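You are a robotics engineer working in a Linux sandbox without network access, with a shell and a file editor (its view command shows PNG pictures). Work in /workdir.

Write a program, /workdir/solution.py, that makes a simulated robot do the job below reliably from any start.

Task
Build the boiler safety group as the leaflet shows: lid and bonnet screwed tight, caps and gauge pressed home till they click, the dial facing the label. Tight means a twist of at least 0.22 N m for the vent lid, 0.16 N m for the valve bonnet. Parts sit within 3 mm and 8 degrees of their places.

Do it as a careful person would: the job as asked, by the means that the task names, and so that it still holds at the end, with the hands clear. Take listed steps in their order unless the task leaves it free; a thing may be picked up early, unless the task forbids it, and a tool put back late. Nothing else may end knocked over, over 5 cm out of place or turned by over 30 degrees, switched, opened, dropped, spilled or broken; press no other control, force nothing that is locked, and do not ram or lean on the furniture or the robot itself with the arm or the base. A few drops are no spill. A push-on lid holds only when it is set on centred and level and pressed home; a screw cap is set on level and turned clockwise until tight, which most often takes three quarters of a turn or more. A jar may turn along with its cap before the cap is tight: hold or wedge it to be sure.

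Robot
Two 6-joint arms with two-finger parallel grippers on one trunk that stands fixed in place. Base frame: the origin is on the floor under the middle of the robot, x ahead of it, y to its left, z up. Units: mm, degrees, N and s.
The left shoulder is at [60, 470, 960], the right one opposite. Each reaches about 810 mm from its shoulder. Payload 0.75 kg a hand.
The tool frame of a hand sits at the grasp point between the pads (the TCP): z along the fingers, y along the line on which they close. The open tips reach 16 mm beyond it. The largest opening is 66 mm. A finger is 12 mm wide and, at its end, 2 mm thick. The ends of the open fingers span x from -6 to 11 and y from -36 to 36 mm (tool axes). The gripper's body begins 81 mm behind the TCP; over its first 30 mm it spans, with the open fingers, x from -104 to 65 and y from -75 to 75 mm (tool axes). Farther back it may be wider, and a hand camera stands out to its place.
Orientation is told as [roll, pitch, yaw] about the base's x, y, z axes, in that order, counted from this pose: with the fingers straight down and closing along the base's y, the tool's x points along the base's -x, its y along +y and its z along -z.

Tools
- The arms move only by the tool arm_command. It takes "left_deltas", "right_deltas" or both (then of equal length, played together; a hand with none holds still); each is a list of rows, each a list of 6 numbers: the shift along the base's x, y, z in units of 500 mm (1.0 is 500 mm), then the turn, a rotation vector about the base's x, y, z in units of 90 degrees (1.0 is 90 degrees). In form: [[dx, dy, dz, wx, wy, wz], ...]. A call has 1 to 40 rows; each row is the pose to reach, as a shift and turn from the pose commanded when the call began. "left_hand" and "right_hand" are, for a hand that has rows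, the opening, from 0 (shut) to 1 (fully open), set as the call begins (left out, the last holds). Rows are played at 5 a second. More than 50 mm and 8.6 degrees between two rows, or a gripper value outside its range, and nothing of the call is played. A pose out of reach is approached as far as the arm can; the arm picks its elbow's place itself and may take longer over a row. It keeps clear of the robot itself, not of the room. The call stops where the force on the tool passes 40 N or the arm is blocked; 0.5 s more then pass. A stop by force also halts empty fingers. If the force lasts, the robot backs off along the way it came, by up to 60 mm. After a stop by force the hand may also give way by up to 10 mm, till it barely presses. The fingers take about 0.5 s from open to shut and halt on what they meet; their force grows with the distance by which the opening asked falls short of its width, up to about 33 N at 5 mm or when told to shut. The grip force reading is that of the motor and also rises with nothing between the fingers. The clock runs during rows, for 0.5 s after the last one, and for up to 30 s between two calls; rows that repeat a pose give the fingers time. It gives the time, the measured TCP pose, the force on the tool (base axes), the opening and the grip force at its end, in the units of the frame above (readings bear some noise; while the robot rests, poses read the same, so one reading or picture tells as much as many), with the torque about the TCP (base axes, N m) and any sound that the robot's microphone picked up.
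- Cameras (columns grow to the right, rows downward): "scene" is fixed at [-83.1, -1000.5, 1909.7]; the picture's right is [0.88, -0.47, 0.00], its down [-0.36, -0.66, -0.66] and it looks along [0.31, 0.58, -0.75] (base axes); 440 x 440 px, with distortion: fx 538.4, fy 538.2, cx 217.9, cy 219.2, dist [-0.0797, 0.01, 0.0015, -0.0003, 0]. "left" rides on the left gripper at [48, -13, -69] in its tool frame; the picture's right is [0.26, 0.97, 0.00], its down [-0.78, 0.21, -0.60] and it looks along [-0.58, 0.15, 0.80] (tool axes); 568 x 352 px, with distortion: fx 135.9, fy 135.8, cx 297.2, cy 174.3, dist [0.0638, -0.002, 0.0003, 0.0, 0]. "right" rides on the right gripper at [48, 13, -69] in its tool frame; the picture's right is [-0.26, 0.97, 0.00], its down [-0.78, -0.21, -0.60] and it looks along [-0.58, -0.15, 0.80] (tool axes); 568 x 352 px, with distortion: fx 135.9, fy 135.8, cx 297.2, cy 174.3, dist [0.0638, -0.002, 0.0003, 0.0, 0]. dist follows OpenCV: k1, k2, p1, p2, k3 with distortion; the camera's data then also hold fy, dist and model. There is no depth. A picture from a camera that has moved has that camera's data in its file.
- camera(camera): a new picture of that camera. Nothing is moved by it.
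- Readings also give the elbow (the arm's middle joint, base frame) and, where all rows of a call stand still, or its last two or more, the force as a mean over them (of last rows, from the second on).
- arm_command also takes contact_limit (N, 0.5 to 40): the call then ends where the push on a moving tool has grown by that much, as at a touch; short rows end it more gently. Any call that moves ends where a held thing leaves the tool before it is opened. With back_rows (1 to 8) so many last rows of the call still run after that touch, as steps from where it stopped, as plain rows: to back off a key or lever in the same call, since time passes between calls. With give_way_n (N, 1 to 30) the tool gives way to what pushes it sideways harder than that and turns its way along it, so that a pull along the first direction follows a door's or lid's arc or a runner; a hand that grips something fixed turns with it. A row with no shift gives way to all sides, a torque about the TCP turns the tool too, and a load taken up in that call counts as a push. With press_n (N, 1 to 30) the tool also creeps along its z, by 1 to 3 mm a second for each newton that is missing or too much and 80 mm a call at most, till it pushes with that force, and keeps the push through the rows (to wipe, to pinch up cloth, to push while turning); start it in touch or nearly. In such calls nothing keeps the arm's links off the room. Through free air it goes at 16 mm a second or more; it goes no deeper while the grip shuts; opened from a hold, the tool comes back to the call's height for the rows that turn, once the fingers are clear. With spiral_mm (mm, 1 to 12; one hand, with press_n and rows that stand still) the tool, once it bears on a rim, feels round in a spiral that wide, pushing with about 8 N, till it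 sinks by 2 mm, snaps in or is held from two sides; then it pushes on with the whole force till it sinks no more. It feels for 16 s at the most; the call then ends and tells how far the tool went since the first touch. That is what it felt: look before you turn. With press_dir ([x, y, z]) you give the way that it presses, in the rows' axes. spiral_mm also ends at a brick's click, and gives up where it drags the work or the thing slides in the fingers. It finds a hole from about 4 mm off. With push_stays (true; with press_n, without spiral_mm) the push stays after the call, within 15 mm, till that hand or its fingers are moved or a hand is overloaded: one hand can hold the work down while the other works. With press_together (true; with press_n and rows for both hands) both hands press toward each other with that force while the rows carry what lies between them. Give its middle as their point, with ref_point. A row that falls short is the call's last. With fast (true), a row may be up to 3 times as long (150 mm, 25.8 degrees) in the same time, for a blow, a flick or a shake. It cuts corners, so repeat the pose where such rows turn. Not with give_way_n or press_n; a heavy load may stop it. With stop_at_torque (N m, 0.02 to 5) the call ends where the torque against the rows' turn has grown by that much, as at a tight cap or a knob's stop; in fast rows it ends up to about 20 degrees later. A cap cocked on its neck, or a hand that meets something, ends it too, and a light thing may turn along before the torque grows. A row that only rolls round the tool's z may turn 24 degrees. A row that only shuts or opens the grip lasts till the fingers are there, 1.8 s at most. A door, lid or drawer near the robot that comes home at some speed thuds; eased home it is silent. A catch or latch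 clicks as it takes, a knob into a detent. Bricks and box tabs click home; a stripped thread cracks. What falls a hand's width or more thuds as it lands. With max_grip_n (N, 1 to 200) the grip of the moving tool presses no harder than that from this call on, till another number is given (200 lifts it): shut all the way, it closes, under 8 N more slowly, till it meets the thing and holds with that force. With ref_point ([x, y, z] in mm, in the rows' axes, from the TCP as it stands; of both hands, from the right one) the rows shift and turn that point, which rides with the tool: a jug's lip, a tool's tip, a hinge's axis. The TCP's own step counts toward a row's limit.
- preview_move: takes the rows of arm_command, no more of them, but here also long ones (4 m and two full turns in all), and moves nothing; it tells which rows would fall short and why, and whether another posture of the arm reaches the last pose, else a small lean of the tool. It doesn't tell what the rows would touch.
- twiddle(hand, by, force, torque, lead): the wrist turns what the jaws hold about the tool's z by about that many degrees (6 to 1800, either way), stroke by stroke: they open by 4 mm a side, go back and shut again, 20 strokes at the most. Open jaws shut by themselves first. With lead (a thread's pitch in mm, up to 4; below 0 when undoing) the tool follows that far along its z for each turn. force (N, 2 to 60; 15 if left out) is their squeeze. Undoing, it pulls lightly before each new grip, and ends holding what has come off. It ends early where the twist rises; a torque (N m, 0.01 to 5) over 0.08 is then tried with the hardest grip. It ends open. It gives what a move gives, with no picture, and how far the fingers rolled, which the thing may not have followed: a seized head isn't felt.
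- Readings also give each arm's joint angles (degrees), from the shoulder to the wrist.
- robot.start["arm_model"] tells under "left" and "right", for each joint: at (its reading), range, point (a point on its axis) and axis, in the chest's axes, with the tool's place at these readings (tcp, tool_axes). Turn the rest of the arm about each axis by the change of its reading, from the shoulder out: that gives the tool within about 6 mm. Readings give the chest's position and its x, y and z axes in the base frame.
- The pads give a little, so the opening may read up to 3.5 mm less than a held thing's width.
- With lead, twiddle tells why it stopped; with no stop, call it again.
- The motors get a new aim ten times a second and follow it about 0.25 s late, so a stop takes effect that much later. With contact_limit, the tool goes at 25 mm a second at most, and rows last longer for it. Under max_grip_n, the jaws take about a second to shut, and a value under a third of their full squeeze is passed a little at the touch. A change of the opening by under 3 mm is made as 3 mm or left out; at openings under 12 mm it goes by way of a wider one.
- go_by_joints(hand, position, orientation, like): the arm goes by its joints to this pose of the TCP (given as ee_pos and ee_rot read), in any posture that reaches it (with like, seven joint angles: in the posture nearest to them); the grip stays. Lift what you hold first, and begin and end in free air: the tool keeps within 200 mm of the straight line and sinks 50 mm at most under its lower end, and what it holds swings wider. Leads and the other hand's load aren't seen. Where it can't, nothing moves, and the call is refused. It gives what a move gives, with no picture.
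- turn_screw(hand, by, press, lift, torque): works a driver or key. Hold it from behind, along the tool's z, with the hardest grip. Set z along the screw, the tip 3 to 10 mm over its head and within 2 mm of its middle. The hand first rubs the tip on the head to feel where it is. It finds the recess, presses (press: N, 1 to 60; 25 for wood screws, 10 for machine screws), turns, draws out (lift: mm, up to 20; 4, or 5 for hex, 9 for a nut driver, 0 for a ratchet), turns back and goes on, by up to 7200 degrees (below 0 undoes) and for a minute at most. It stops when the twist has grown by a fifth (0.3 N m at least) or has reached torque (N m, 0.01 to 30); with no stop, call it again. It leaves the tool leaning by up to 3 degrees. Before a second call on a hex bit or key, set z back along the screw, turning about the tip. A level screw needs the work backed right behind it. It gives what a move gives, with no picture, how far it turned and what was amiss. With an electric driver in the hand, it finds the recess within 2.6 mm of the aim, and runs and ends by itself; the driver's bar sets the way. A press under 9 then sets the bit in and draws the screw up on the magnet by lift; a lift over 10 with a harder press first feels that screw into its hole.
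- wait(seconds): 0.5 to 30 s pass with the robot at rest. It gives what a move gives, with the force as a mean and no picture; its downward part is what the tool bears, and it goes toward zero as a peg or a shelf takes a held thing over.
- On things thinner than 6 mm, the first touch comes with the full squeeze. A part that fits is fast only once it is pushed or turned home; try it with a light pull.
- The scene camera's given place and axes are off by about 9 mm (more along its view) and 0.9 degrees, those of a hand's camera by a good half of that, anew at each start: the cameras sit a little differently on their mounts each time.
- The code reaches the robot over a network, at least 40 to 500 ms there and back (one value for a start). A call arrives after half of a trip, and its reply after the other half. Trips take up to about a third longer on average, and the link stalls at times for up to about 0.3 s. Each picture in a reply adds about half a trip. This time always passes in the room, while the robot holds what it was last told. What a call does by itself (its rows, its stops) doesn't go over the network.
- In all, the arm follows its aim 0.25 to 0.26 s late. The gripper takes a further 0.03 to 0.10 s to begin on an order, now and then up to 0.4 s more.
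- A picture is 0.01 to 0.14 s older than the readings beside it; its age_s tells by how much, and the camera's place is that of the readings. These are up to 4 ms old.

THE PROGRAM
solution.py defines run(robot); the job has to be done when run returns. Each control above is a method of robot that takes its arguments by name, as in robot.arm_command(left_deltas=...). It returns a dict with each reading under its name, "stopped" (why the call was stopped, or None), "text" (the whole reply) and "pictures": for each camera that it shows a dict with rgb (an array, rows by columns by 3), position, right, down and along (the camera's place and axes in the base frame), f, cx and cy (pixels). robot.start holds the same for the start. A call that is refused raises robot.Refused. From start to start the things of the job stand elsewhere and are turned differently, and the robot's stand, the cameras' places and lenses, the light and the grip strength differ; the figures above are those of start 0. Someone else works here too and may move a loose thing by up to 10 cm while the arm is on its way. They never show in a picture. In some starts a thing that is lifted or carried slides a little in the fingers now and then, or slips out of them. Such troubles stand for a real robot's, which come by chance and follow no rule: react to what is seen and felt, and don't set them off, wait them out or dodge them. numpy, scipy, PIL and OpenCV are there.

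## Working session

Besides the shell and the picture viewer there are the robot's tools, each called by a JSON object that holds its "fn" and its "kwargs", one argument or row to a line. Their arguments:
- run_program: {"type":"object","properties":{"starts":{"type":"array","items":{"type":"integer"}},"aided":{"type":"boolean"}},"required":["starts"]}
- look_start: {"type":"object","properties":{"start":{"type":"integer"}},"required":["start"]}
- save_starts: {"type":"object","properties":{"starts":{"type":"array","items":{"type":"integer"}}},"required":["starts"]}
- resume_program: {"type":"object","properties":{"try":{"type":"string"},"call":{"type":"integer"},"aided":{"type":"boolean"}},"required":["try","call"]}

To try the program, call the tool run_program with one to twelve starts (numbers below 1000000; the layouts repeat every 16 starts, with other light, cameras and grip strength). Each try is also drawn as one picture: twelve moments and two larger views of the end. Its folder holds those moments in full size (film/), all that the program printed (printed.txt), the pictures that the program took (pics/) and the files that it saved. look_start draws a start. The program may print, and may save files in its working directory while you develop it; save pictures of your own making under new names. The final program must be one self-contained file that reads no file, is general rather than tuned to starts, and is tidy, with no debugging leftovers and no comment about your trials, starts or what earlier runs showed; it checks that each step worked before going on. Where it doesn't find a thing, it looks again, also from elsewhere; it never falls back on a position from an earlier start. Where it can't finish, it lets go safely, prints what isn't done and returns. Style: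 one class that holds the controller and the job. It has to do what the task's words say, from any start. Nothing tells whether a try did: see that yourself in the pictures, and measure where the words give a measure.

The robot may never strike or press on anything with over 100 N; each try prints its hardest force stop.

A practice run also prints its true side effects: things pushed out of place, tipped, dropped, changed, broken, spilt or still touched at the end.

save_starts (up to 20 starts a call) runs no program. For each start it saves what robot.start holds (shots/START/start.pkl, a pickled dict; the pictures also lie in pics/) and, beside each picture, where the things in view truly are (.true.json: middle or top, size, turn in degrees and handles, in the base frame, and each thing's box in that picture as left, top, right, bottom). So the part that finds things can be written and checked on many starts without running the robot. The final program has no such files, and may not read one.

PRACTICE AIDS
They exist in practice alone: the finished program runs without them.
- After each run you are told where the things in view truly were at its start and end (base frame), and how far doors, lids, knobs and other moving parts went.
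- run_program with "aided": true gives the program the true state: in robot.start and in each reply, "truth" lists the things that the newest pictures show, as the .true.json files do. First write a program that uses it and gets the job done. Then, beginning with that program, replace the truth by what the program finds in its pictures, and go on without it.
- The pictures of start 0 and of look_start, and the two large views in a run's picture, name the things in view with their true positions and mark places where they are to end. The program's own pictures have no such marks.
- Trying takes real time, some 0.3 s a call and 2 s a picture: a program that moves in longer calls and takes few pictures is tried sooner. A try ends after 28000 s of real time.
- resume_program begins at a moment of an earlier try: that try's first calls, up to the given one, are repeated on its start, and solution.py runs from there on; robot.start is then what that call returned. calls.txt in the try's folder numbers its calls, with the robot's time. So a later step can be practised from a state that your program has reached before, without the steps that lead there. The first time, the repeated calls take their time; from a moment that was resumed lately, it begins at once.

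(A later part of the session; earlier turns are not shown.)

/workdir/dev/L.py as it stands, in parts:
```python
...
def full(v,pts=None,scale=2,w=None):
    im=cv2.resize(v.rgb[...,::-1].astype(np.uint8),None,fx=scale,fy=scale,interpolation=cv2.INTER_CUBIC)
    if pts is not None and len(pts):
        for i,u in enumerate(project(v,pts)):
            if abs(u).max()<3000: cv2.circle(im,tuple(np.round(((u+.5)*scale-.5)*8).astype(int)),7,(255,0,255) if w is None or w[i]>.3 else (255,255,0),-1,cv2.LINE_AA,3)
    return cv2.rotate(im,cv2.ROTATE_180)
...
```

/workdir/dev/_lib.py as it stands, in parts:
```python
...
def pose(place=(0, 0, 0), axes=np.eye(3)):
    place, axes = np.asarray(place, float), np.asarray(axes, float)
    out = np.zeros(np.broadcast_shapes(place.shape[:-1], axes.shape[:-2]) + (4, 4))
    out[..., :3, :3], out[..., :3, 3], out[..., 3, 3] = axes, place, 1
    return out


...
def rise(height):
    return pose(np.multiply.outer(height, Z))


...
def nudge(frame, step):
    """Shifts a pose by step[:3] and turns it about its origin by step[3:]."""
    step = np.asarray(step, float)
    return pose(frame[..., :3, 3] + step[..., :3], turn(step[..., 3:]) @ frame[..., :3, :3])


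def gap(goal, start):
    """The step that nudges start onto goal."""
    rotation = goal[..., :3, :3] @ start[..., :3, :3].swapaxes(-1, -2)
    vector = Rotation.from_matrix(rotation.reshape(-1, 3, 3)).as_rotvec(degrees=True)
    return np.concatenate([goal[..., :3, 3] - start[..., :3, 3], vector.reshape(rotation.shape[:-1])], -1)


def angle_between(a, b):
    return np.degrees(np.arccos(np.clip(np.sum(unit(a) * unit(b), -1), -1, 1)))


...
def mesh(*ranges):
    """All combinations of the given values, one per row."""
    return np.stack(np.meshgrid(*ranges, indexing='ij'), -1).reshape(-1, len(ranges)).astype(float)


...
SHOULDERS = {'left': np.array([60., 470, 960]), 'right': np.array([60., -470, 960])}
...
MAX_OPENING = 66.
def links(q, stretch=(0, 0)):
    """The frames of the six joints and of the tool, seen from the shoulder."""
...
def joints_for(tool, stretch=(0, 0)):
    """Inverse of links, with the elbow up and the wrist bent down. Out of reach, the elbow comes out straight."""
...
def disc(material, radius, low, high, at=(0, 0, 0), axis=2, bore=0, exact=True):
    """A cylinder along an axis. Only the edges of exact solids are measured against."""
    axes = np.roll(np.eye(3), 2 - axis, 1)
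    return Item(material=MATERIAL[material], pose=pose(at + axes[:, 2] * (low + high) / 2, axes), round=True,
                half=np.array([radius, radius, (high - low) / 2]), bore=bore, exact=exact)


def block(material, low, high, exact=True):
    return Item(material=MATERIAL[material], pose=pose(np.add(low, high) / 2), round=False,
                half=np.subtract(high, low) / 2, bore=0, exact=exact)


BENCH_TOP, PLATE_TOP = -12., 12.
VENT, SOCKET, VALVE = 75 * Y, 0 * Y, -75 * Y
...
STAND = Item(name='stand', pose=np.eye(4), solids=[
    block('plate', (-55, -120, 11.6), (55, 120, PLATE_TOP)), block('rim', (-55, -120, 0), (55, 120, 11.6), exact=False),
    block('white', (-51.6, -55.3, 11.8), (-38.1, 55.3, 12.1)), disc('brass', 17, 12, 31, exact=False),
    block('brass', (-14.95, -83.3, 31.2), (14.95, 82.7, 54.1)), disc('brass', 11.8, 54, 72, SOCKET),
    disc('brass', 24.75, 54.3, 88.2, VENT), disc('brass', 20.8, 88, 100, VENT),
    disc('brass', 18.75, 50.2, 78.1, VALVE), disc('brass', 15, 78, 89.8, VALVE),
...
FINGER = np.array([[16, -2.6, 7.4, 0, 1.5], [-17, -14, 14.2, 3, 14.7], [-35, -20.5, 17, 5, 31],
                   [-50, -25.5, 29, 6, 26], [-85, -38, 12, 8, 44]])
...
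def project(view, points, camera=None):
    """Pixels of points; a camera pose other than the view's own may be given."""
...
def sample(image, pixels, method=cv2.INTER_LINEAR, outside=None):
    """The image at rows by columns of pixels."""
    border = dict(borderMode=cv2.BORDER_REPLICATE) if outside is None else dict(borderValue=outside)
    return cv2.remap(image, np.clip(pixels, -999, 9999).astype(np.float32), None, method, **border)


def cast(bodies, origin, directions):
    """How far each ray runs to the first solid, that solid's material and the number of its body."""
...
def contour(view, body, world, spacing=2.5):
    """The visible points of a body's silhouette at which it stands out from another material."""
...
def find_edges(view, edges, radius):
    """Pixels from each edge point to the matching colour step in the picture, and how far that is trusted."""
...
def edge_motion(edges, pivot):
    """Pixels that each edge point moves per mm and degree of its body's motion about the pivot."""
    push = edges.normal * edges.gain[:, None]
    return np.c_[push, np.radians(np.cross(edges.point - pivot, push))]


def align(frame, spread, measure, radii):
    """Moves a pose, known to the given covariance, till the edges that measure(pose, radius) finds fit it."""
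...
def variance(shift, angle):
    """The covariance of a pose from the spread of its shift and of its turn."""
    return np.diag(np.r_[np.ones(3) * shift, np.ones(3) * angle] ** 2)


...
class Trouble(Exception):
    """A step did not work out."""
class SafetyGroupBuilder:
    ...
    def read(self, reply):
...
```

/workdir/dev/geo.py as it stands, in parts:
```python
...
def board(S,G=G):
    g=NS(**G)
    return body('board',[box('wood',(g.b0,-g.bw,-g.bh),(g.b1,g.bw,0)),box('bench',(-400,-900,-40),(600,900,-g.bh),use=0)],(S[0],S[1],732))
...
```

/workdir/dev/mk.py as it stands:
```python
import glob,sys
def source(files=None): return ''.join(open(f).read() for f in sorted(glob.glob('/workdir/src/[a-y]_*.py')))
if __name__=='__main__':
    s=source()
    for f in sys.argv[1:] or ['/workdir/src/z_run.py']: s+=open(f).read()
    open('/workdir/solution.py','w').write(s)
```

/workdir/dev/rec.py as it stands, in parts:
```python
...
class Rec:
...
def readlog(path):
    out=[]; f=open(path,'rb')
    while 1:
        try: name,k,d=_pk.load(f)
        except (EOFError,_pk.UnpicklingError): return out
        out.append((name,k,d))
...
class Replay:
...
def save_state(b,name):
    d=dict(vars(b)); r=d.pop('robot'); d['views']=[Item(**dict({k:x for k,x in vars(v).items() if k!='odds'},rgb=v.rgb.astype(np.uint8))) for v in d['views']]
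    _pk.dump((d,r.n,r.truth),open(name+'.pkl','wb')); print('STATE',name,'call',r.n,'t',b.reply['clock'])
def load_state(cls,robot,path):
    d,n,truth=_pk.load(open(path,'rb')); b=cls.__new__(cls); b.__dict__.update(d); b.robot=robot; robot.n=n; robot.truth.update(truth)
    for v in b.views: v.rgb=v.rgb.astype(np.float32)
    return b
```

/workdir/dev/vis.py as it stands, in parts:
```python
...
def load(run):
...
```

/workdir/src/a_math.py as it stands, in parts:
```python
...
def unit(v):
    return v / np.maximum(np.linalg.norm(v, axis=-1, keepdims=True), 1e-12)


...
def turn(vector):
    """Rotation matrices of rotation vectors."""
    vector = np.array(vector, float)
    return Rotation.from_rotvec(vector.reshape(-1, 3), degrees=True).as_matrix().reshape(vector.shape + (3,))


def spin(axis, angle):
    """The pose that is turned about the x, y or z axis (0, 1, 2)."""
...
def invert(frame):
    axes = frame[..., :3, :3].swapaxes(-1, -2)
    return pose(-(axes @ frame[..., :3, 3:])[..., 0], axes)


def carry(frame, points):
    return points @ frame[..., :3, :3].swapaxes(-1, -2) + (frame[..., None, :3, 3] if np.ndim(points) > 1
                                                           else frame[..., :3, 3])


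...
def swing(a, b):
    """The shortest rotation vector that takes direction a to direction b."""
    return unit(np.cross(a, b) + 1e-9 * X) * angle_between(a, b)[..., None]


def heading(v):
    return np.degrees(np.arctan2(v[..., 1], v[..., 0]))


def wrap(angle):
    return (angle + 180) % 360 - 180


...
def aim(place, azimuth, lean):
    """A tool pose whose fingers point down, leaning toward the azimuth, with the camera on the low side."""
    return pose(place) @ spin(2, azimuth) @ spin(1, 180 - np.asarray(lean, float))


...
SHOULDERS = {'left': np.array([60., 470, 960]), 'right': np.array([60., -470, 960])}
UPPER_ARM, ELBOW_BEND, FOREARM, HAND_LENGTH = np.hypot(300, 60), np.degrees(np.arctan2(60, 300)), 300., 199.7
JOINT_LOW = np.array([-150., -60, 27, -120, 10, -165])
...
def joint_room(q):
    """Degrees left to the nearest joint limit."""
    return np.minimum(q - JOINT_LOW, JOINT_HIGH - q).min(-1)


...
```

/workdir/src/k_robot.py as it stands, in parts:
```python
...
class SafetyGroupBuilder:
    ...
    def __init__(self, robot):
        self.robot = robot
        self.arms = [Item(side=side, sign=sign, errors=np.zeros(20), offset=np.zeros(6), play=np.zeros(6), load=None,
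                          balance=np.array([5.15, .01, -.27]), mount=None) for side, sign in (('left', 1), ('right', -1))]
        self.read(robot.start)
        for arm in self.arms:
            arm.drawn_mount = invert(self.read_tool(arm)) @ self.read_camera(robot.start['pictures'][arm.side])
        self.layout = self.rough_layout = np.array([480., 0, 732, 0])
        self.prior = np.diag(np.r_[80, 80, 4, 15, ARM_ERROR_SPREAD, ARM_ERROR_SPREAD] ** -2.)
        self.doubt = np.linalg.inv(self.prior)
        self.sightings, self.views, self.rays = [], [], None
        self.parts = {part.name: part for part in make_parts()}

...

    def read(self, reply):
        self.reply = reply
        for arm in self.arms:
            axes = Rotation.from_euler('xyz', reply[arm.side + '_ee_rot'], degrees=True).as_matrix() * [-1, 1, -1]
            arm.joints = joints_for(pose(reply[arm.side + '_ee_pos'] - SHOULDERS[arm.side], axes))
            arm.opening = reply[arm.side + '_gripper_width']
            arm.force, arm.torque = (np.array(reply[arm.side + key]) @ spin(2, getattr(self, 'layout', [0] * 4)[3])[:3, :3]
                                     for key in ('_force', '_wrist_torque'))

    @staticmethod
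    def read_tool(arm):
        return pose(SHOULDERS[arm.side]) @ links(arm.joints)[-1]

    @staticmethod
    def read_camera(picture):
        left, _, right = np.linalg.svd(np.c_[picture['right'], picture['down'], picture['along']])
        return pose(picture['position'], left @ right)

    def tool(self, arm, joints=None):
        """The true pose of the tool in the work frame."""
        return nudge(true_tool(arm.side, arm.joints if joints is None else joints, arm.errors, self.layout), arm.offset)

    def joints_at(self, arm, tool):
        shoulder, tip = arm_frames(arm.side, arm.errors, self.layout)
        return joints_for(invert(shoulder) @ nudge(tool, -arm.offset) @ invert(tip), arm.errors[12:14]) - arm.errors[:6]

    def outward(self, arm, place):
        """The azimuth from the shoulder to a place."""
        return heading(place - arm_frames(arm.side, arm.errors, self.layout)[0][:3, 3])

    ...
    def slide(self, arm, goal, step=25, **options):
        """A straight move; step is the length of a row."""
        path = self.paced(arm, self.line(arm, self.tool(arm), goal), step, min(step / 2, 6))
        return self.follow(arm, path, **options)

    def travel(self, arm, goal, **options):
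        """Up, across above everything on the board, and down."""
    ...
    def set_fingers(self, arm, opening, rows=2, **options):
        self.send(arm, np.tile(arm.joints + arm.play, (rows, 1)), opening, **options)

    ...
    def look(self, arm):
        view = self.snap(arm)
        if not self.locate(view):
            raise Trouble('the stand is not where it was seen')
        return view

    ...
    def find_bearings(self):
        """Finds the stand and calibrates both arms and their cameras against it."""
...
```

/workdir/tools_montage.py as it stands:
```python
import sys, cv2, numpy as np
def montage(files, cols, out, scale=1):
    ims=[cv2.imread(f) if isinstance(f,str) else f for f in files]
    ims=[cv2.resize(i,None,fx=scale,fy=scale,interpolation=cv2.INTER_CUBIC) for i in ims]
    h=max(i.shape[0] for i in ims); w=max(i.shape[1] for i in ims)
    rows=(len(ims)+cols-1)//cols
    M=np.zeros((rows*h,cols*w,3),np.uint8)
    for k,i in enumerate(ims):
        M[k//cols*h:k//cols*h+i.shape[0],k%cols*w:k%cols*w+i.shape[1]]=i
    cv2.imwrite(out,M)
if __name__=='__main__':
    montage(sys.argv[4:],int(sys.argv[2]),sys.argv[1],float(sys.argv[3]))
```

```bash
cd /workdir/dev; cat > d7.py <<'E'
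from L import *
exec(open('rec.py').read())
from scipy.optimize import least_squares
def rd(d,s):
    axes = Rotation.from_euler('xyz', d[s + '_ee_rot'], degrees=True).as_matrix() * [-1, 1, -1]
    return pose(d[s+'_ee_pos']-SHOULDERS[s],axes)
def rq(d,s): return np.array(d[s+'_joint angles'])[[0,1,3,4,5,6]]*([-1,1,1,-1,1,-1] if s=='left' else 1)
log=readlog('../runs/010_start11/log.pkl')
prev={s:rq(log[0][2],s) for s in SHOULDERS}; C={s:np.zeros(6) for s in prev}
for i,(name,k,d) in enumerate(log[:54]):
    if name=='arm_command':
        s='left' if 'left_deltas' in k else 'right'; q=rq(d,s)
        dc=joints_for(nudge(links(prev[s])[-1],np.array(k[s+'_deltas'][-1])*([500]*3+[90]*3)))-prev[s]
        if len(k[s+'_deltas'])>4: C[s]=q.copy()
        else: C[s]+=dc
        if i<25 or i>44: print(i,s[0],'cmd',C[s],'q',q)
        prev[s]=q
D=[(s,rq(d,s),rd(d,s)) for r in ('008_start11','008_start3','008_start12','010_start11') for _,_,d in readlog(f'../runs/{r}/log.pkl') if 'clock' in d and 'left_ee_pos' in d for s in SHOULDERS]
for s in SHOULDERS:
    Q,i=np.unique(np.array([a[1] for a in D if a[0]==s]),axis=0,return_index=True); T=np.array([a[2] for a in D if a[0]==s])[i]
    def f(x): return (gap(T,pose(x[:3])@links(Q+[0,x[6],-x[6],0,0,0],x[3:5])[-1]@rise(x[5]))/[.4,.4,.4,.06,.06,.06]).ravel()
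    r=least_squares(f,np.zeros(7)); print(s,len(Q),r.x,(f(r.x).reshape(-1,6)*[.4,.4,.4,.06,.06,.06]).std(0),(f(0*r.x).reshape(-1,6)*[.4,.4,.4,.06,.06,.06]).mean(0))
E
python d7.py
```

```text
1 l cmd [-35.6  39.3  67.1  -1.6  39.3  -1.8] q [-35.6  39.3  67.1  -1.6  39.3  -1.8]
2 l cmd [-35.1  40.7  69.3  -1.8  36.1  -1.3] q [-35.1  40.7  69.3  -1.8  36.1  -1.3]
4 l cmd [-35.09  40.66  69.31  -3.29  35.62  -1.11] q [-35.1  40.8  69.3  -2.1  35.4  -1.8]
5 l cmd [-35.09  40.66  69.31  -3.89  36.38  -1.09] q [-35.1  40.8  69.6  -3.5  35.5  -1.2]
6 l cmd [-35.09  40.65  69.32  -2.92  35.56  -1.12] q [-35.   40.8  69.7  -3.3  35.2  -1.1]
7 l cmd [-35.09  40.65  69.32  -2.62  35.57  -1.13] q [-35.   40.8  69.7  -2.1  35.   -1.6]
8 l cmd [-35.09  40.65  69.32  -3.88  36.28  -1.09] q [-35.   40.8  69.7  -2.7  35.7  -1.8]
9 l cmd [-35.08  40.64  69.33  -4.09  35.28  -1.09] q [-35.   40.9  69.7  -3.5  35.4  -1.4]
10 l cmd [-35.09  40.63  69.34  -3.16  35.08  -1.13] q [-35.   40.9  69.7  -2.9  34.6  -1.5]
11 l cmd [-35.09  40.65  69.33  -3.16  36.26  -1.13] q [-35.   40.9  69.7  -2.7  35.7  -1.5]
12 l cmd [-35.09  40.64  69.34  -3.91  35.31  -1.1 ] q [-35.   40.9  69.6  -3.4  35.4  -1.5]
13 l cmd [-35.09  40.63  69.35  -3.1   35.16  -1.13] q [-35.   40.9  69.6  -2.7  34.8  -1.7]
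14 l cmd [-35.09  40.75  69.35  -3.09  35.17  -1.13] q [-35.   41.   69.6  -2.7  34.5  -1.7]
16 l cmd [-35.09  41.45  69.32  -3.13  35.25  -1.13] q [-35.   41.2  70.   -2.3  34.2  -1.9]
17 l cmd [-42.1  38.4  72.8  37.6  36.  -58.9] q [-42.1  38.4  72.8  37.6  36.  -58.9]
18 l cmd [-41.7  40.5  74.2  41.3  33.  -62.9] q [-41.7  40.5  74.2  41.3  33.  -62.9]
20 l cmd [-41.7   40.49  74.21  40.47  32.99 -62.88] q [-41.7  40.6  74.2  41.3  33.  -63.6]
21 l cmd [-41.7   40.49  74.21  40.11  32.99 -62.87] q [-41.7  40.6  74.3  41.1  33.  -63.6]
22 l cmd [-41.7   40.71  74.21  40.11  33.   -62.87] q [-41.7  40.8  74.4  40.1  32.9 -63. ]
24 l cmd [-41.7   41.14  74.18  40.1   33.01 -62.77] q [-41.7  41.2  74.4  40.3  32.9 -63.2]
45 r cmd [ 33.8  45.7  65.4  36.5  35.2 -61. ] q [ 33.8  45.7  65.4  36.5  35.2 -61. ]
47 r cmd [ 33.71  45.69  65.32  36.49  34.84 -61.06] q [ 33.8  45.8  65.3  36.   34.9 -60.5]
48 r cmd [ 33.71  45.69  65.33  36.86  34.71 -61.07] q [ 33.8  45.8  65.3  36.7  34.9 -61.1]
49 r cmd [ 33.72  45.69  65.33  36.02  34.7  -61.05] q [ 33.8  45.9  65.3  36.7  34.9 -61.4]
50 r cmd [ 33.72  45.68  65.34  35.62  34.7  -61.04] q [ 33.8  45.9  65.2  35.4  34.9 -60.3]
51 r cmd [ 33.71  45.68  65.34  36.78  34.72 -61.07] q [ 33.8  45.9  65.2  36.2  34.6 -60.8]
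52 r cmd [ 33.71  45.69  65.34  36.78  35.53 -61.07] q [ 33.8  45.9  65.2  36.3  35.4 -60.6]
53 r cmd [ 33.71  45.68  65.35  36.77  34.59 -61.06] q [ 33.8  45.9  65.2  36.4  34.9 -60.6]
left 140 [ 0.11 -0.11  0.1  -0.16 -0.02  0.07 -0.08] [0.22 0.26 0.32 0.05 0.05 0.06] [-0.25  0.06  0.09 -0.03 -0.03  0.04]
right 125 [ 0.08  0.04  0.12 -0.17 -0.01  0.09 -0.09] [0.24 0.22 0.34 0.05 0.06 0.05] [-0.26 -0.13  0.16  0.03 -0.02 -0.04]
```

```bash
cd /workdir/dev; python - <<'E'
s=open('../src/k_robot.py').read()
a=s.index("    def read(self"); b=s.index("    @staticmethod\n    def read_tool")
s=s[:a]+'''    def read(self, reply):
        """Takes in a reply. The joints are fitted to both their own readings and the tool's."""
        self.reply = reply
        for arm in self.arms:
            joints = np.delete(reply[arm.side + '_joint angles'], 2) * [-arm.sign, 1, 1, -arm.sign, 1, -arm.sign]
            axes = Rotation.from_euler('xyz', reply[arm.side + '_ee_rot'], degrees=True).as_matrix() * [-1, 1, -1]
            tools = links(joints + np.vstack([np.zeros(6), .01 * np.eye(6)]))[-1]
            weight = np.repeat([.15, 1], 3)
            slope = gap(tools[1:], tools[0]) / .01 * weight
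            miss = gap(pose(reply[arm.side + '_ee_pos'] - SHOULDERS[arm.side], axes), tools[0]) * weight
            arm.joints = joints + np.linalg.solve(slope @ slope.T + np.eye(6), slope @ miss)
            arm.opening = reply[arm.side + '_gripper_width']
            arm.force = reply[arm.side + '_force'] @ spin(2, self.layout[3])[:3, :3]

'''+s[b:]
s=s.replace('''        self.read(robot.start)
        for arm in self.arms:
            arm.drawn_mount = invert(self.read_tool(arm)) @ self.read_camera(robot.start['pictures'][arm.side])
        self.layout = self.rough_layout = np.array([480., 0, 732, 0])
''','''        self.layout = self.rough_layout = np.array([480., 0, 732, 0])
        self.read(robot.start)
        for arm in self.arms:
            arm.drawn_mount = invert(self.read_tool(arm)) @ self.read_camera(robot.start['pictures'][arm.side])
''')
open('../src/k_robot.py','w').write(s)
s=open('../src/a_math.py').read()
s=s.replace("np.hypot(300, 60), np.degrees(np.arctan2(60, 300)), 300., 199.7","305.7, 11.3, 299.95, 199.8")
open('../src/a_math.py','w').write(s)
E
cat > xh.py <<'E'

def tplace(b,name):
    T=b.robot.truth; S=np.array(T['safety group stand']['centre']); t=T[name]
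    return np.array([t['centre'][0]-S[0],t['centre'][1]-S[1],t['foot_top_z'][0]-732])
def fit_part(b,part,views,spread,radii=(5,3,2)):
    world=b.world()
    def measure(frame,radius):
        part.pose=frame; found=[]
        for v in views:
            e=contour(v,part,world,1.5); found.append((edge_motion(e,frame[:3,3]),*find_edges(v,e,radius)))
        return map(np.concatenate,zip(*found))
    fit=align(part.pose,spread,measure,radii); part.pose=fit.pose; return fit
def snapshot(b,v,part,name,half=45):
    P=carry(part.pose,part.height/2*Z); e=v.camera[:3,3]; z=unit(P-e); x=unit(np.cross(z,Z)); y=np.cross(z,x); D=np.linalg.norm(P-e); n=300
    g=np.linspace(-half,half,n); im=sample(v.rgb.astype(np.uint8),project(v,P+g[None,:,None]*x+g[:,None,None]*y),cv2.INTER_CUBIC,0)[...,::-1].copy()
    w=b.world()
    for body in (part,STAND):
        r=contour(v,body,w,2).point-e; u=np.c_[r@x,r@y]/(r@z)[:,None]*D
        for a in (u+half)/(2*half)*(n-1):
            if abs(a).max()<5000: cv2.circle(im,tuple(np.round(a*8).astype(int)),6,(255,0,255),-1,cv2.LINE_AA,3)
    cv2.putText(im,name,(3,14),0,.45,(255,255,255),1); cv2.imwrite('dbg_%03d.png'%b.robot.n,im)
def reach(b,arm,place,az=0,least=0):
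    for lean in range(least,50,3):
        g=aim(place,b.outward(arm,place)+az,lean)
        if joint_room(b.joints_at(arm,np.array([g,rise(30)@g]))).min()>6: break
    return g,lean
def steer(b,arm,goal,point,tol=.7,tries=8):
    for i in range(tries):
        e=carry(goal,point)-carry(b.tool(arm),point)
        if np.hypot(*e[:2])<tol and abs(e[2])<1.2: break
        b.slide(arm,goal,step=5)
    return i,carry(goal,point)-carry(b.tool(arm),point)
def inhand(b,arm,tag=''):
    v=b.look(arm); part=arm.load; T=b.tool(arm); R=np.kron(np.eye(2),T[:3,:3]); g0=part.grip
    fit=fit_part(b,part,[v],R@variance([2,.3,2],[.5,3,.5])@R.T); part.grip=invert(T)@fit.pose
    print('  inhand',tag,gap(part.grip,g0),'sup %.2f'%fit.support,fit.count,'open',arm.opening); snapshot(b,v,part,tag)
def pick(b,arm,name,h,depth,width,least=0,force=200,az=0):
    part=b.parts[name]; part.pose=pose(tplace(b,name)); P=carry(part.pose,h*Z)
    g,lean=reach(b,arm,P,az,least); g=g@rise(-depth)
    b.travel(arm,rise(part.height-h+25)@g,opening=min(width+16,66),max_grip_n=force); v=b.look(arm); p0=part.pose
    fit=fit_part(b,part,[v],variance([1,1,.1],.1)); print(name,'lean',lean,'fit',gap(part.pose,p0)[:3],'sup %.2f'%fit.support); snapshot(b,v,part,name)
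    g=pose(gap(part.pose,p0)[:3])@g
    b.slide(arm,rise(3)@g,step=10); print('  steer',steer(b,arm,g,0*Z,1,4),arm.force); b.set_fingers(arm,0,rows=5)
    T=b.tool(arm); grip=invert(T)@part.pose; grip[1,3]=0; part.grip=grip; arm.load=part
    print('  shut',arm.opening,b.reply[arm.side+'_finger_force'],arm.force)
    b.slide(arm,rise(30)@T,step=10)
def over(b,arm,target,hover,az=0):
    part=arm.load; c=[target@spin(2,a)@invert(part.grip) for a in range(0,360,3)]
    c=min(c,key=lambda g:abs(wrap(heading(g[:3,0]*0-np.cross(Z,g[:3,1]))-b.outward(arm,target[:3,3])-az)))
    b.travel(arm,rise(hover+20)@c); b.slide(arm,rise(hover)@c,step=8); inhand(b,arm,'over')
def goal_for(b,arm,place):
    p=b.tool(arm)@arm.load.grip
    return pose(place,turn(swing(p[:3,2],Z))@p[:3,:3])@invert(arm.load.grip)
def where(b,arm): return (b.tool(arm)@arm.load.grip)[:3,3]
def release(b,arm,width):
    part=arm.load; part.pose=b.tool(arm)@part.grip; b.set_fingers(arm,min(width+14,66),rows=3); arm.load=None; b.slide(arm,rise(45)@b.tool(arm),step=12)
    v=b.look(arm); t=b.robot.truth[part.name]; part.pose=pose(tplace(b,part.name)); print('  left at',tplace(b,part.name),t['tilt'],t['foot_top_z']); snapshot(b,v,part,'left')
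E
cat > x3.py <<'E'

def run(robot):
    r=Rec(robot); b=SafetyGroupBuilder(r); b.find_bearings(); L,R=b.arms; save_state(b,'s0')
    pick(b,L,'float',25,8,33,least=33,force=15); over(b,L,pose(VENT+100.5*Z),5); pt=L.load.grip[:3,3]
    for off in ((0,4),(0,2.5),(-2.5,0),(0,0)):
        P=VENT+[*off,100.5]; s=steer(b,L,goal_for(b,L,P+3*Z),pt); print('off',off,s)
        for z in (0,-3,-6):
            b.slide(L,goal_for(b,L,P+z*Z),step=3); print('    ',z,where(b,L)-VENT,L.force)
        inhand(b,L,'pushed')
        if off!=(0,0): b.slide(L,goal_for(b,L,P+6*Z),step=4)
    release(b,L,33); save_state(b,'s1')
    pick(b,L,'fibre washer',1.5,13,50,least=25,force=8); over(b,L,pose(VENT+100.5*Z),5); pt=L.load.grip[:3,3]
    P=VENT+100.5*Z; print(steer(b,L,goal_for(b,L,P+3*Z),pt))
    for z in (0,-3,-6,-9):
        b.slide(L,goal_for(b,L,P+z*Z),step=3); print('    ',z,where(b,L)-VENT,L.force)
    inhand(b,L,'pushed'); release(b,L,50); save_state(b,'s2')
E
python mk.py rec.py xh.py x3.py
cat > m.py <<'E'
import sys,glob,cv2,numpy as np
fs=sorted(glob.glob(f'/workdir/runs/{sys.argv[1]}/dbg_*.png'))[int(sys.argv[2]) if len(sys.argv)>2 else 0:][:20]; ims=[cv2.imread(f) for f in fs]; n=5
ims+=[ims[0]*0]*(-len(ims)%n); cv2.imwrite('/workdir/v/a.png',np.vstack([np.hstack(ims[i:i+n]) for i in range(0,len(ims),n)]))
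E
```

```text
(no output)
```

{"fn": "run_program", "kwargs": {
  "starts": [11],
  "aided": true
}}

```text
start 11: the program ran to its end; ended at 150 s after 83 calls; force stops 2, the hardest at 41 N; side effects: none; picture: runs/011_start11/film.png
truly, at the start (base frame, mm): float middle [473.0, 259.0, 756.0], turned 105.0 degrees; fibre washer middle [533.0, 310.0, 741.0], turned -90.0 degrees; valve spindle middle [458.0, -281.0, 762.0], turned 94.0 degrees; spring middle [644.0, -341.0, 749.0], turned 52.0 degrees; spring collar middle [488.0, -79.0, 736.0], turned 59.0 degrees; vent lid middle [691.0, 344.0, 748.0], turned -55.0 degrees; vent cap middle [619.0, 303.0, 739.0], turned 126.0 degrees; valve bonnet middle [705.0, -204.0, 750.0], turned -11.0 degrees; valve cap middle [434.0, -153.0, 729.0], turned -60.0 degrees; pressure gauge middle [719.0, 210.0, 768.0], turned 59.0 degrees; safety group stand middle [573.0, 20.0, 782.0], turned -90.0 degrees; safety group kit board middle [603.0, 20.0, 735.0], turned -90.0 degrees
truly, at the end (base frame, mm): float middle [473.0, 259.0, 756.0], turned 105.0 degrees; fibre washer middle [533.0, 310.0, 741.0], turned -90.0 degrees; valve spindle middle [458.0, -281.0, 762.0], turned 94.0 degrees; spring middle [644.0, -341.0, 749.0], turned 52.0 degrees; spring collar middle [488.0, -79.0, 736.0], turned 59.0 degrees; vent lid middle [691.0, 344.0, 748.0], turned -55.0 degrees; vent cap middle [619.0, 303.0, 739.0], turned 126.0 degrees; valve bonnet middle [702.0, -223.0, 750.0], turned -96.0 degrees; valve cap middle [434.0, -153.0, 729.0], turned -60.0 degrees; pressure gauge middle [719.0, 210.0, 768.0], turned 59.0 degrees; safety group stand middle [573.0, 20.0, 782.0], turned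 -90.0 degrees; safety group kit board middle [603.0, 20.0, 735.0], turned -90.0 degrees; leaflet middle [900.0, 111.0, 853.0], turned -93.0 degrees
STATE s0 call 20 t 41.0
float lean 48 fit [-0.42 -0.05  0.06] sup 0.73
  steer (3, array([ -0.55, -84.99,  10.73])) [-18.9   -0.64  34.7 ]
  shut 49.1 0.3 [-0.6 -0.4  3.8]
  inhand over [-0.35  0.22 -0.27  0.35  0.63 -0.33] sup 0.05 217 open 49.1
off (0, 4) (2, array([ 0.35, -0.36, -0.06]))
     0 [-1.64  5.39 99.41] [-3.9   2.49  1.1 ]
     -3 [ 0.25  4.47 97.05] [-4.2   2.39  0.8 ]
     -6 [ 1.9   3.38 97.45] [0.8 0.  1.8]
  inhand pushed [-0.7  -0.03  0.57  0.06 -2.07 -0.04] sup 0.09 183 open 49.1
off (0, 2.5) (1, array([-0.14, -0.24, -0.96]))
     0 [  0.99   2.51 101.15] [-3.6   2.09  0.4 ]
     -3 [ 0.01  2.29 97.47] [-1.5 -0.1  1. ]
     -6 [ 0.35  2.79 95.44] [-1.3  0.4  1.3]
  inhand pushed [ 2.16  0.08  2.79  0.23  1.21 -0.21] sup 0.10 166 open 49.1
off (-2.5, 0) (1, array([-0.34,  0.16, -0.45]))
     0 [ -3.11  -0.96 101.31] [-4.01  2.69  2.4 ]
     -3 [-3.9  -0.87 96.95] [ 0.4 -1.1  1.4]
     -6 [-2.81  1.59 93.65] [-2.1 -0.1  1.4]
  inhand pushed [ 1.25  0.12 -0.18  0.4  -1.29 -0.35] sup 0.11 166 open 49.1
off (0, 0) (3, array([-0.57,  0.03, -0.13]))
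     0 [ -0.8    0.16 100.17] [0.7 0.3 1.7]
     -3 [-0.52  0.44 96.99] [-5.71  4.09  0.6 ]
     -6 [-0.44 -1.21 94.69] [-3.91  2.49  1.  ]
  inhand pushed [ 0.7  -0.13 -0.88 -0.03  2.05  0.02] sup 0.09 166 open 49.1
  left at [-100.  239.    0.] 0 [732.0, 780.0]
STATE s1 call 61 t 104.8
fibre washer lean 49 fit [ 0.23  0.58 -0.02] sup 0.83
  steer (3, array([  9.02, -78.4 ,   7.49])) [-4.5   0.69  6.5 ]
  shut 0.0 17.2 [1.3 0.1 1.4]
  inhand over [-0.26 -0.02  0.34 -0.01  0.28  0.01] sup 0.00 133 open 0.0
(2, array([ 0.21, -0.61,  0.71]))
     0 [  1.91  -0.41 102.4 ] [1.4 0.2 1.5]
     -3 [-0.1  -0.72 98.07] [0.3 0.1 1.7]
     -6 [ 0.12  0.82 94.72] [-3.    2.29  2.  ]
     -9 [ 0.43  0.72 94.11] [ 0.1 -0.5  3. ]
  inhand pushed [-0.16  0.04 -0.44 -0.    0.07  0.  ] sup 0.00 84 open 0.0
  left at [-40. 290.   8.] 0 [740.0, 743.0]
STATE s2 call 83 t 149.8
```

View /workdir/runs/011_start11/film.png

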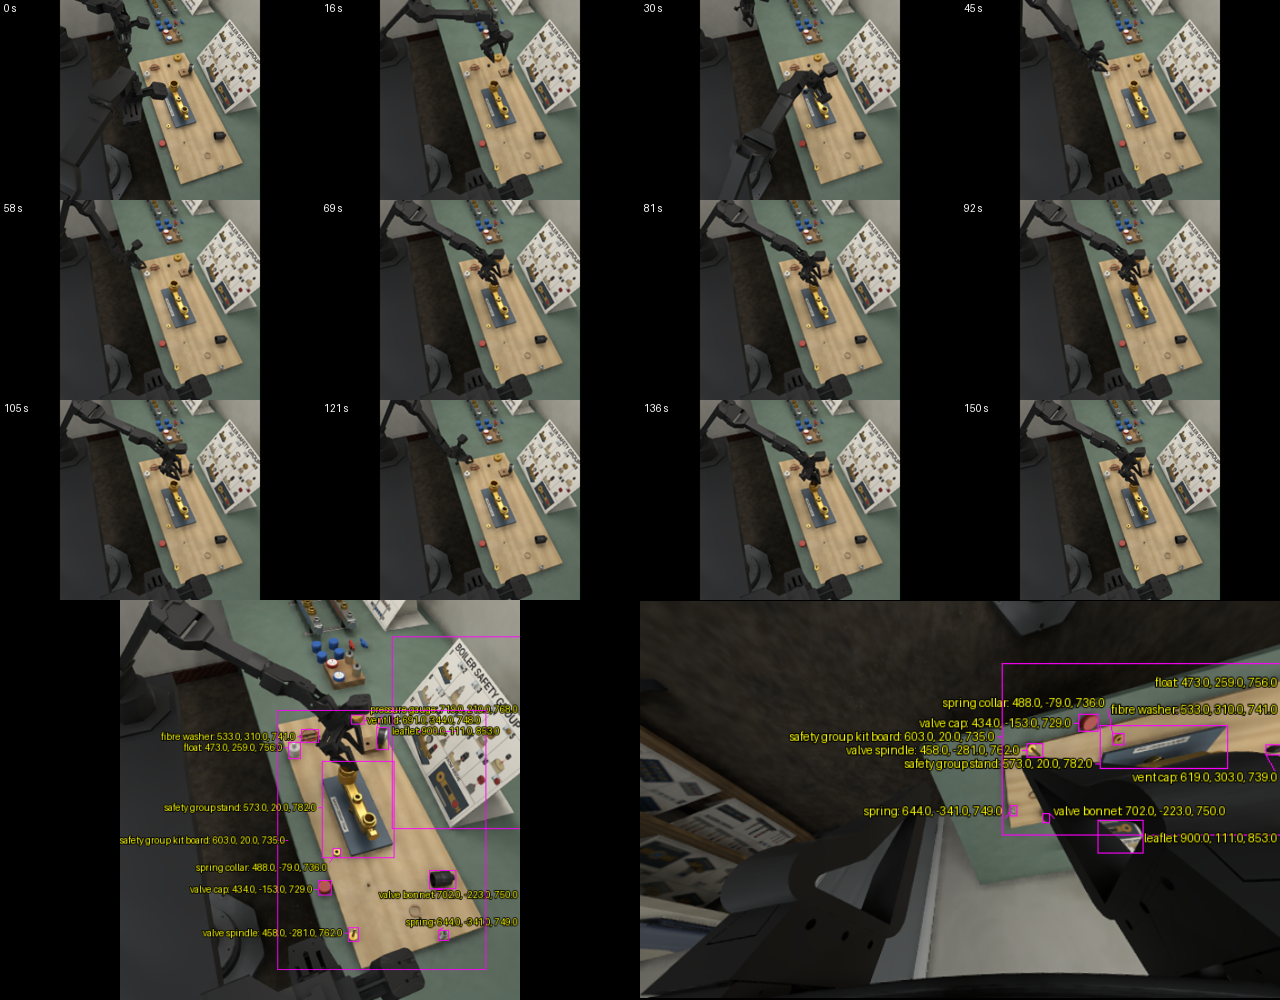

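```bash
cd /workdir/dev; cat > d8.py <<'E'
import json,glob,numpy as np,collections
D=collections.defaultdict(list)
for n in range(16):
    T={}
    for f in glob.glob(f'../shots/{n}/pics/*.true.json'):
        j=json.load(open(f)); j=j if isinstance(j,list) else j.get('things',j)
        for t in j:
            if 'centre' in t: T[(t['name'],tuple(t['centre']))]=t
    S=[t for (k,_),t in T.items() if k=='safety group stand'][0]['centre']
    for (k,_),t in T.items(): D[k].append((n,np.r_[np.array(t['centre'])-[S[0],S[1],732]].round().astype(int).tolist(),t['size'],t.get('tilt')))
mine=['float','fibre washer','valve spindle','spring','spring collar','vent lid','vent cap','valve bonnet','valve cap','pressure gauge']
for k,v in D.items():
    P=np.array([a[1] for a in v])
    if k not in mine: print(k,len(v),P.min(0),P.max(0),v[0][2])
for k in mine: print(k,D[k][0][2],[(a[0],*a[1]) for a in D[k]] if k in ('valve bonnet','pressure gauge','float') else (np.array([a[1] for a in D[k]]).min(0),np.array([a[1] for a in D[k]]).max(0)))
E
python d8.py
```

```text
safety group stand 16 [ 0  0 50] [ 0  0 50] [240.0, 110.0, 101.0]
safety group kit board 15 [30  0  3] [30  0  3] [740.0, 300.0, 30.0]
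leaflet 2 [307  41 121] [333  62 121] [420.0, 193.0, 265.0]
blue thermometer 1 [125 504  11] [125 504  11] [40.0, 40.0, 34.0]
float [33.0, 33.0, 48.0] [(0, -103, 96, 24), (1, -137, 167, 12), (2, 32, 214, 24), (3, 75, 396, 12), (4, -119, 7, 24), (5, 36, 267, 24), (6, -147, 107, 12), (7, 79, 267, 24), (8, -3, 415, 5), (9, 60, 153, 24), (10, 25, 282, 24), (11, -100, 239, 24), (12, -150, 154, 12), (13, -162, 51, 4), (14, 40, 422, 4), (15, -107, 203, 24)]
fibre washer [50.0, 50.0, 3.0] (array([-40, 290,   9]), array([-40, 290,   9]))
valve spindle [20.0, 20.0, 60.0] (array([-177, -318,  -10]), array([73, 23, 30]))
spring [15.0, 15.0, 34.0] (array([-109, -380,    5]), array([ 71, 117,  17]))
spring collar [19.0, 19.0, 9.0] (array([-144, -395,   -7]), array([52, 18,  4]))
vent lid [50.0, 50.0, 32.0] (array([96, 44, 16]), array([155, 361,  16]))
vent cap [16.0, 16.0, 15.0] (array([-132,  -11,   -5]), array([ 77, 414,   7]))
valve bonnet [38.0, 38.0, 52.0] [(0, 148, -167, 18), (1, 138, -102, 18), (2, 117, -163, 18), (3, 135, -16, 18), (4, 163, -123, 18), (5, 88, -501, 6), (6, 164, -25, 18), (7, 146, -138, 18), (8, 214, -331, 6), (9, 112, -195, 18), (10, 169, -18, 17), (11, 132, -224, 18), (12, 161, -251, 18), (13, 148, -268, 18), (14, 139, -81, 18), (15, 131, -160, 18)]
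valve cap [30.0, 30.0, 18.0] (array([-139, -347,   -3]), array([ 21, -79,   9]))
pressure gauge [50.0, 24.0, 73.0] [(0, 165, -66, 12), (1, 152, 177, 12), (2, 148, 331, 12), (3, 142, 341, 12), (4, 104, 54, 12), (5, 159, 32, 12), (6, 155, 270, 12), (7, 108, -52, 12), (8, 111, 165, 36), (9, 200, 239, 6), (10, 167, 60, 12), (11, 146, 190, 36), (12, 114, 136, 12), (13, 87, -54, 15), (14, 100, 152, 12), (15, 146, 162, 12)]
```

```bash
cd /workdir/dev; cat > ../src/d_parts.py <<'E'
# ----------------------------------------------------------------------------------------------------- parts

# Places on the pads (x, z in the tool frame) that may meet a part, and how much each is disliked.
PAD_SPOTS = ((2.4, 0, 0), (2.4, 6, .7), (2.4, 10.5, 2), (2.4, 14, 5), (5.5, 14.3, 6), (-.7, 14.3, 6))


def grips_on(holds):
    """Every pose of a part in the tool frame. A hold is a frame whose y is the closing line, a width and a cost."""
    pitches = np.arange(-180, 180, 5.)
    rows = [(pose((x, 0, z)) @ invert(frame @ aim(0 * Z, 0, pitches)), width, cost + dislike)
            for frame, width, cost in holds for x, z, dislike in PAD_SPOTS]
    poses, widths, costs = zip(*rows)
    return Item(pose=np.concatenate(poses), width=np.repeat(widths, len(pitches)), cost=np.repeat(costs, len(pitches)))


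def make_parts():
    """The kit's parts. Each has its origin in the middle of its lower end and its axis along z."""
    def part(name, height, holds, solids, squeeze=15, round=True):
        return Item(name=name, height=height, solids=solids, grips=grips_on(holds), squeeze=squeeze, round=round,
                    pose=None, grip=None)

    def across(height, width, cost=0):
        return rise(height), width, cost

    def end_to_end(height):
        return rise(height / 2) @ spin(0, 90), height, 15
    dial = rise(48)
    return [
        part('float', 48, [across(23, 33.2)],
             [disc('white', 16.6, 1, 28), disc('white', 15.5, 0, 29.5), disc('white', 5.8, 29, 47),
              disc('white', 4.5, 29, 48)]),
        part('fibre washer', 3, [across(1.8, 50)], [disc('fibre', 25, 0, 3, bore=21.4)], squeeze=8),
        part('vent lid', 32, [across(13, 50.2)],
             [disc('brass', 25.1, 0, 20.7), disc('brass', 23.5, 0, 22.3), disc('brass', 4.5, 19, 31),
              disc('brass', 3.5, 19, 32)], squeeze=200),
        part('vent cap', 15, [across(8.5, 16.4)], [disc('black', 8.2, 0, 13.5), disc('black', 7, 0, 15)]),
        part('valve spindle', 60, [across(48, 6)],
             [disc('black', 9.8, 0, 2, exact=False), disc('brass', 10, 2, 4.8), disc('brass', 3, 4, 59.6)]),
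        part('spring', 34, [across(24, 14.6)], [disc('steel', 7.3, 1, 33)]),
        part('spring collar', 9, [across(5, 18.8)], [disc('brass', 9.4, 0, 9)]),
        part('valve bonnet', 52, [across(30, 34.6), end_to_end(52)],
             [disc('black', 18.7, 0, 13.5), disc('black', 17.3, 13, 41.6), disc('black', 7, 40, 52)], squeeze=200),
        part('valve cap', 18, [across(10, 30.2)], [disc('red', 15.1, 0, 16.3), disc('red', 13.5, 0, 18)]),
        part('pressure gauge', 73,
             [(dial @ spin(0, roll + flip), 49.6, abs(roll) / 30) for roll in (-40, -20, 0, 20, 40) for flip in (0, 180)]
             + [(dial @ spin(2, side), 23.6, 0) for side in (-90, 90)],
             [disc('black', 24.8, -9, 9, 48 * Z, 0), disc('black', 22.4, 0, 11.6, 48 * Z, 0),
              disc('steel', 25, -12, -9, 48 * Z, 0), block('brass', (-6.2, -6.2, 13.3), (6.2, 6.2, 25)),
              disc('brass', 5, .5, 13.3)], squeeze=200, round=False)]


# ------------------------------------------------------------------------------------------- room for the hand

MAP_CORNER, MAP_SHAPE, MAP_STEP = np.array([-330., -680]), (380, 680), 2.
NEIGHBOURS = Item(pose=np.eye(4), solids=[block('room', (100, 478, 0), (215, 680, 62))])


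def heights(bodies):
    """A map of the highest point above each place, with the leaflet as a slope behind the board."""
    places = MAP_CORNER + MAP_STEP * mesh(*map(np.arange, MAP_SHAPE)).reshape(*MAP_SHAPE, 2)
    top = np.clip((places[..., 0] - 225) / .36, BENCH_TOP, 260).astype(np.float32)
    for body in bodies:
        for solid in body.solids:
            frame = body.pose @ solid.pose
            reach = abs(frame[:2, :3]) @ solid.half
            low, high = np.maximum((frame[:2, 3] + [-reach, reach] - MAP_CORNER) // MAP_STEP, 0).astype(int)
            window = np.s_[low[0]:high[0] + 2, low[1]:high[1] + 2]
            starts = np.insert(places[window], 2, 400, -1)
            if starts.size:
                depth = cast([Item(pose=body.pose, solids=[solid])], starts, -Z)[0]
                top[window] = np.maximum(top[window], 400 - depth.reshape(starts.shape[:2]))
    return top


def widened(top, margin):
    size = 2 * round(margin / MAP_STEP) + 1
    return cv2.dilate(top, cv2.getStructuringElement(cv2.MORPH_ELLIPSE, (size, size)))


def headroom(top, points):
    """How far the lowest of each set of points lies above the map."""
    cells = np.clip(np.rint((points[..., :2] - MAP_CORNER) / MAP_STEP).astype(int), 0, np.subtract(MAP_SHAPE, 1))
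    return (points[..., 2] - top[cells[..., 0], cells[..., 1]]).min(-1)


def finger_points(opening, reach=-60):
    """Points on both fingers, up to the given z of the tool, for each of several openings."""
    z, share_x, share_y, side = mesh([z for z in (16, 11, 5, -2, -10, -18, -27, -37, -48, -60) if z >= reach],
                                     [0, .33, .67, 1], [0, 1], [-1, 1]).T
    back, front, inner, outer = (np.interp(-z, -FINGER[:, 0], column) for column in FINGER.T[1:])
    points = np.c_[back + share_x * (front - back), side * (inner + share_y * (outer - inner)), z]
    return points + np.multiply.outer(np.asarray(opening) / 2, side[:, None] * Y)


def hand_points(sign):
    """Points on the rail, the camera, its housing and the wrist."""
    return np.vstack([mesh([-25, 4, 33], np.linspace(-76, 76, 11), [-81, -111]),
                      mesh([44, 68], np.array([-2, -26]) * sign, [-68, -92]),
                      mesh([-112, -92, -71, -50], [-28, -9, 9, 28], [-92, -118, -145]),
                      mesh([-40, 40], [-30, 0, 30], [-130, -160, -190, -220, -245])])


E
cat > ../src/m_plan.py <<'E'
    # ------------------------------------------------------------------------------------------------ planning

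    def obstacles(self, but):
        """Height maps of everything but a part, widened by three margins."""
        top = heights([body for body in self.world() + [NEIGHBOURS] if body is not but])
        return [widened(top, margin) for margin in (2, 6, 10)]

    def rate(self, arm, tools, widths, maps):
        """How awkward it is to open the fingers at each tool pose and rise from it; infinite where it can't be."""
        cost = np.full(len(tools), np.inf)
        fit = np.flatnonzero((tools[:, 2, 2] < -np.cos(np.radians(56))) & (abs(tools[:, 2, 1]) < .3))
        for lift in (40, 0):
            joints = self.joints_at(arm, rise(lift) @ tools[fit]) if len(fit) else np.zeros((0, 6))
            fit, joints = fit[joint_room(joints) > 3], joints[joint_room(joints) > 3]
        for share in np.array_split(np.arange(len(fit)), len(fit) // 2000 + 1):
            q, tool, width = joints[share], tools[fit[share]], widths[fit[share]]
            fingers = carry(tool, np.hstack([finger_points(self.opened(width)), finger_points(width, 0)]))
            tight, loose = headroom(maps[0], fingers), headroom(maps[1], fingers)
            hand = headroom(maps[2], carry(tool, hand_points(arm.sign)))
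            lean = np.degrees(np.arctan2(-tool[:, 2, 0], -tool[:, 2, 2]))
            cost[fit[share]] = (np.where((tight > .7) & (hand > 4), 0, np.inf) + 4 * (loose < .7)
                                + np.maximum(4 - tight, 0) + .25 * np.maximum(20 - hand, 0)
                                + .5 * np.maximum(10 - joint_room(q), 0) + .2 * np.maximum(40 - q[:, 4], 0)
                                + .15 * np.maximum(70 - q[:, 2], 0) + .04 * abs(lean - 10) + 20 * abs(tool[:, 2, 1]))
        return cost

    @staticmethod
    def opened(width):
        return np.minimum(width + 13, MAX_OPENING)

    @staticmethod
    def equivalents(part, frame):
        """The poses that look the same as the given one."""
        if not part.round:
            return frame[None]
        level = heading(frame[2, :2]) if abs(frame[2, 2]) < .99 else 0
        return frame @ spin(2, level + np.arange(0, 360, 10.))

    def options(self, part, poses, maps, allowed=True):
        """For each arm and grip, the cost of the best of the given part poses, and which one that is."""
        grips = part.grips
        tools = (poses[:, None] @ invert(grips.pose)).reshape(-1, 4, 4)
        cost = np.full((2, len(tools)), np.inf)
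        for k, arm in enumerate(self.arms):
            wanted = np.tile(np.broadcast_to(allowed, (2, len(grips.cost)))[k], len(poses))
            cost[k, wanted] = self.rate(arm, tools[wanted], np.tile(grips.width, len(poses))[wanted], maps)
        cost = cost.reshape(2, len(poses), -1)
        return cost.min(1), cost.argmin(1)

    def plan(self, part, goals, stopovers=()):
        """The next move of a part: to one of the goal poses if any grip allows it, else to a stopover on the way."""
        maps, here = self.obstacles(part), self.equivalents(part, part.pose)
        start, first = self.options(part, here, maps)
        start += part.grips.cost
        stops, worth = [goals], [0.]
        rated = [self.options(part, goals, maps)]
        if (start + rated[0][0]).min() > 45:
            stops += [self.equivalents(part, frame) for frame in stopovers]
            rated += [self.options(part, poses, maps) for poses in stops[1:]]
        cost = np.array([cost for cost, _ in rated])
        for _ in range(4):
            onward = (cost + np.reshape(worth, (-1, 1, 1))).min(0) + part.grips.cost
            worth = np.r_[0, 25 + (cost[1:] + onward).min((1, 2))]
        total = start + cost + worth[:, None, None]
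        stop, k, g = np.unravel_index(total.argmin(), total.shape)
        if not np.isfinite(total.min()):
            raise Trouble(f'neither hand can take the {part.name} where it has to go')
        return Item(arm=self.arms[k], grip=part.grips.pose[g], width=part.grips.width[g], start=here[first[k, g]],
                    end=stops[stop][rated[stop][1][k, g]], final=stop == 0, cost=total.min())

E
cat > d9.py <<'E'
from L import *
exec(open('rec.py').read())
r=Replay('../runs/011_start11/log.pkl',20); b=load_state(SafetyGroupBuilder,r,'../runs/011_start11/s0.pkl'); b.parts={p.name:p for p in make_parts()}
exec(open('xh.py').read())
for n in b.parts: b.parts[n].pose=pose(tplace(b,n)); print(n,r.truth[n]['yaw'],r.truth[n]['tilt'],tplace(b,n))
G={'float':VENT+88*Z,'fibre washer':VENT+90*Z,'vent lid':VENT+90*Z,'vent cap':VENT+112*Z,'valve spindle':VALVE+58*Z,'spring':VALVE+80*Z,'spring collar':VALVE+100*Z,'valve bonnet':VALVE+78*Z,'valve cap':VALVE+120*Z,'pressure gauge':60*Z}
for n,P in G.items():
    t=time.time(); p=b.parts[n]
    try:
        m=b.plan(p,pose(P)@spin(2,np.arange(0,360,10.))); T=[x@invert(m.grip) for x in (m.start,m.end)]
        print(n,m.arm.side,'%.1f'%m.cost,m.grip[:3,3],b.joints_at(m.arm,np.array(T)).round().tolist(),'lean',angle_between(T[0][:3,2],-Z).round(),'%.2fs'%(time.time()-t))
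    except Trouble as e: print(e)
cv2.imwrite('../v/a.png',np.clip(b.obstacles(None)[0]*2+40,0,255).astype(np.uint8)[::-1,::-1])
E
python d9.py
```

```text
float 105.0 0 [-100.  239.    0.]
fibre washer -90.0 0 [-40. 290.   8.]
vent lid -55.0 0 [118. 324.   0.]
vent cap 126.0 0 [ 46. 283.   0.]
valve spindle 94.0 0 [-115. -301.    0.]
spring 52.0 0 [  71. -361.    0.]
spring collar 59.0 0 [-85. -99.   0.]
valve bonnet -11.0 93 [ 132. -224.   -2.]
valve cap -60.0 0 [-139. -173.  -12.]
pressure gauge 59.0 0 [146. 190.   0.]
float left 4.5 [13.9   0.   30.42] [[-39.0, 38.0, 99.0, 42.0, 46.0, -113.0], [-35.0, 45.0, 66.0, -5.0, 40.0, 5.0]] lean 30.0 0.45s
fibre washer left 16.3 [ 6.26  0.   15.93] [[-26.0, 40.0, 95.0, 35.0, 37.0, -87.0], [-35.0, 49.0, 58.0, -4.0, 48.0, 4.0]] lean 25.0 0.34s
vent lid left 10.6 [11.59  0.   19.69] [[-19.0, 57.0, 69.0, 59.0, 32.0, -89.0], [-45.0, 47.0, 71.0, 50.0, 41.0, -81.0]] lean 45.0 0.23s
vent cap left 7.1 [ 6.65  0.   17.86] [[-24.0, 53.0, 72.0, 35.0, 44.0, -81.0], [-35.0, 44.0, 65.0, -5.0, 42.0, 5.0]] lean 30.0 0.62s
valve spindle right 4.4 [29.93  0.   45.32] [[12.0, 33.0, 108.0, 49.0, 45.0, -122.0], [44.0, 51.0, 58.0, -24.0, 40.0, 32.0]] lean 35.0 0.53s
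spring right 5.2 [22.06  0.   19.77] [[-1.0, 55.0, 78.0, 75.0, 47.0, -123.0], [51.0, 53.0, 64.0, -70.0, 43.0, 91.0]] lean 55.0 0.24s
spring collar right 11.1 [ 8.37  0.   18.4 ] [[34.0, 52.0, 76.0, 44.0, 41.0, -94.0], [44.0, 50.0, 59.0, -24.0, 40.0, 32.0]] lean 35.0 0.25s
valve bonnet right 13.3 [21.68  0.   28.98] [[24.0, 63.0, 51.0, -8.0, 26.0, 4.0], [47.0, 51.0, 60.0, -38.0, 41.0, 54.0]] lean 40.0 0.19s
valve cap right 7.5 [ 9.47  0.   17.57] [[57.0, 45.0, 103.0, -80.0, 42.0, 128.0], [32.0, 47.0, 64.0, 41.0, 39.0, -70.0]] lean 45.0 0.34s
pressure gauge left 14.4 [41.72  0.   33.53] [[-27.0, 63.0, 55.0, 65.0, 25.0, -83.0], [-49.0, 54.0, 62.0, 63.0, 36.0, -87.0]] lean 55.0 0.39s
```

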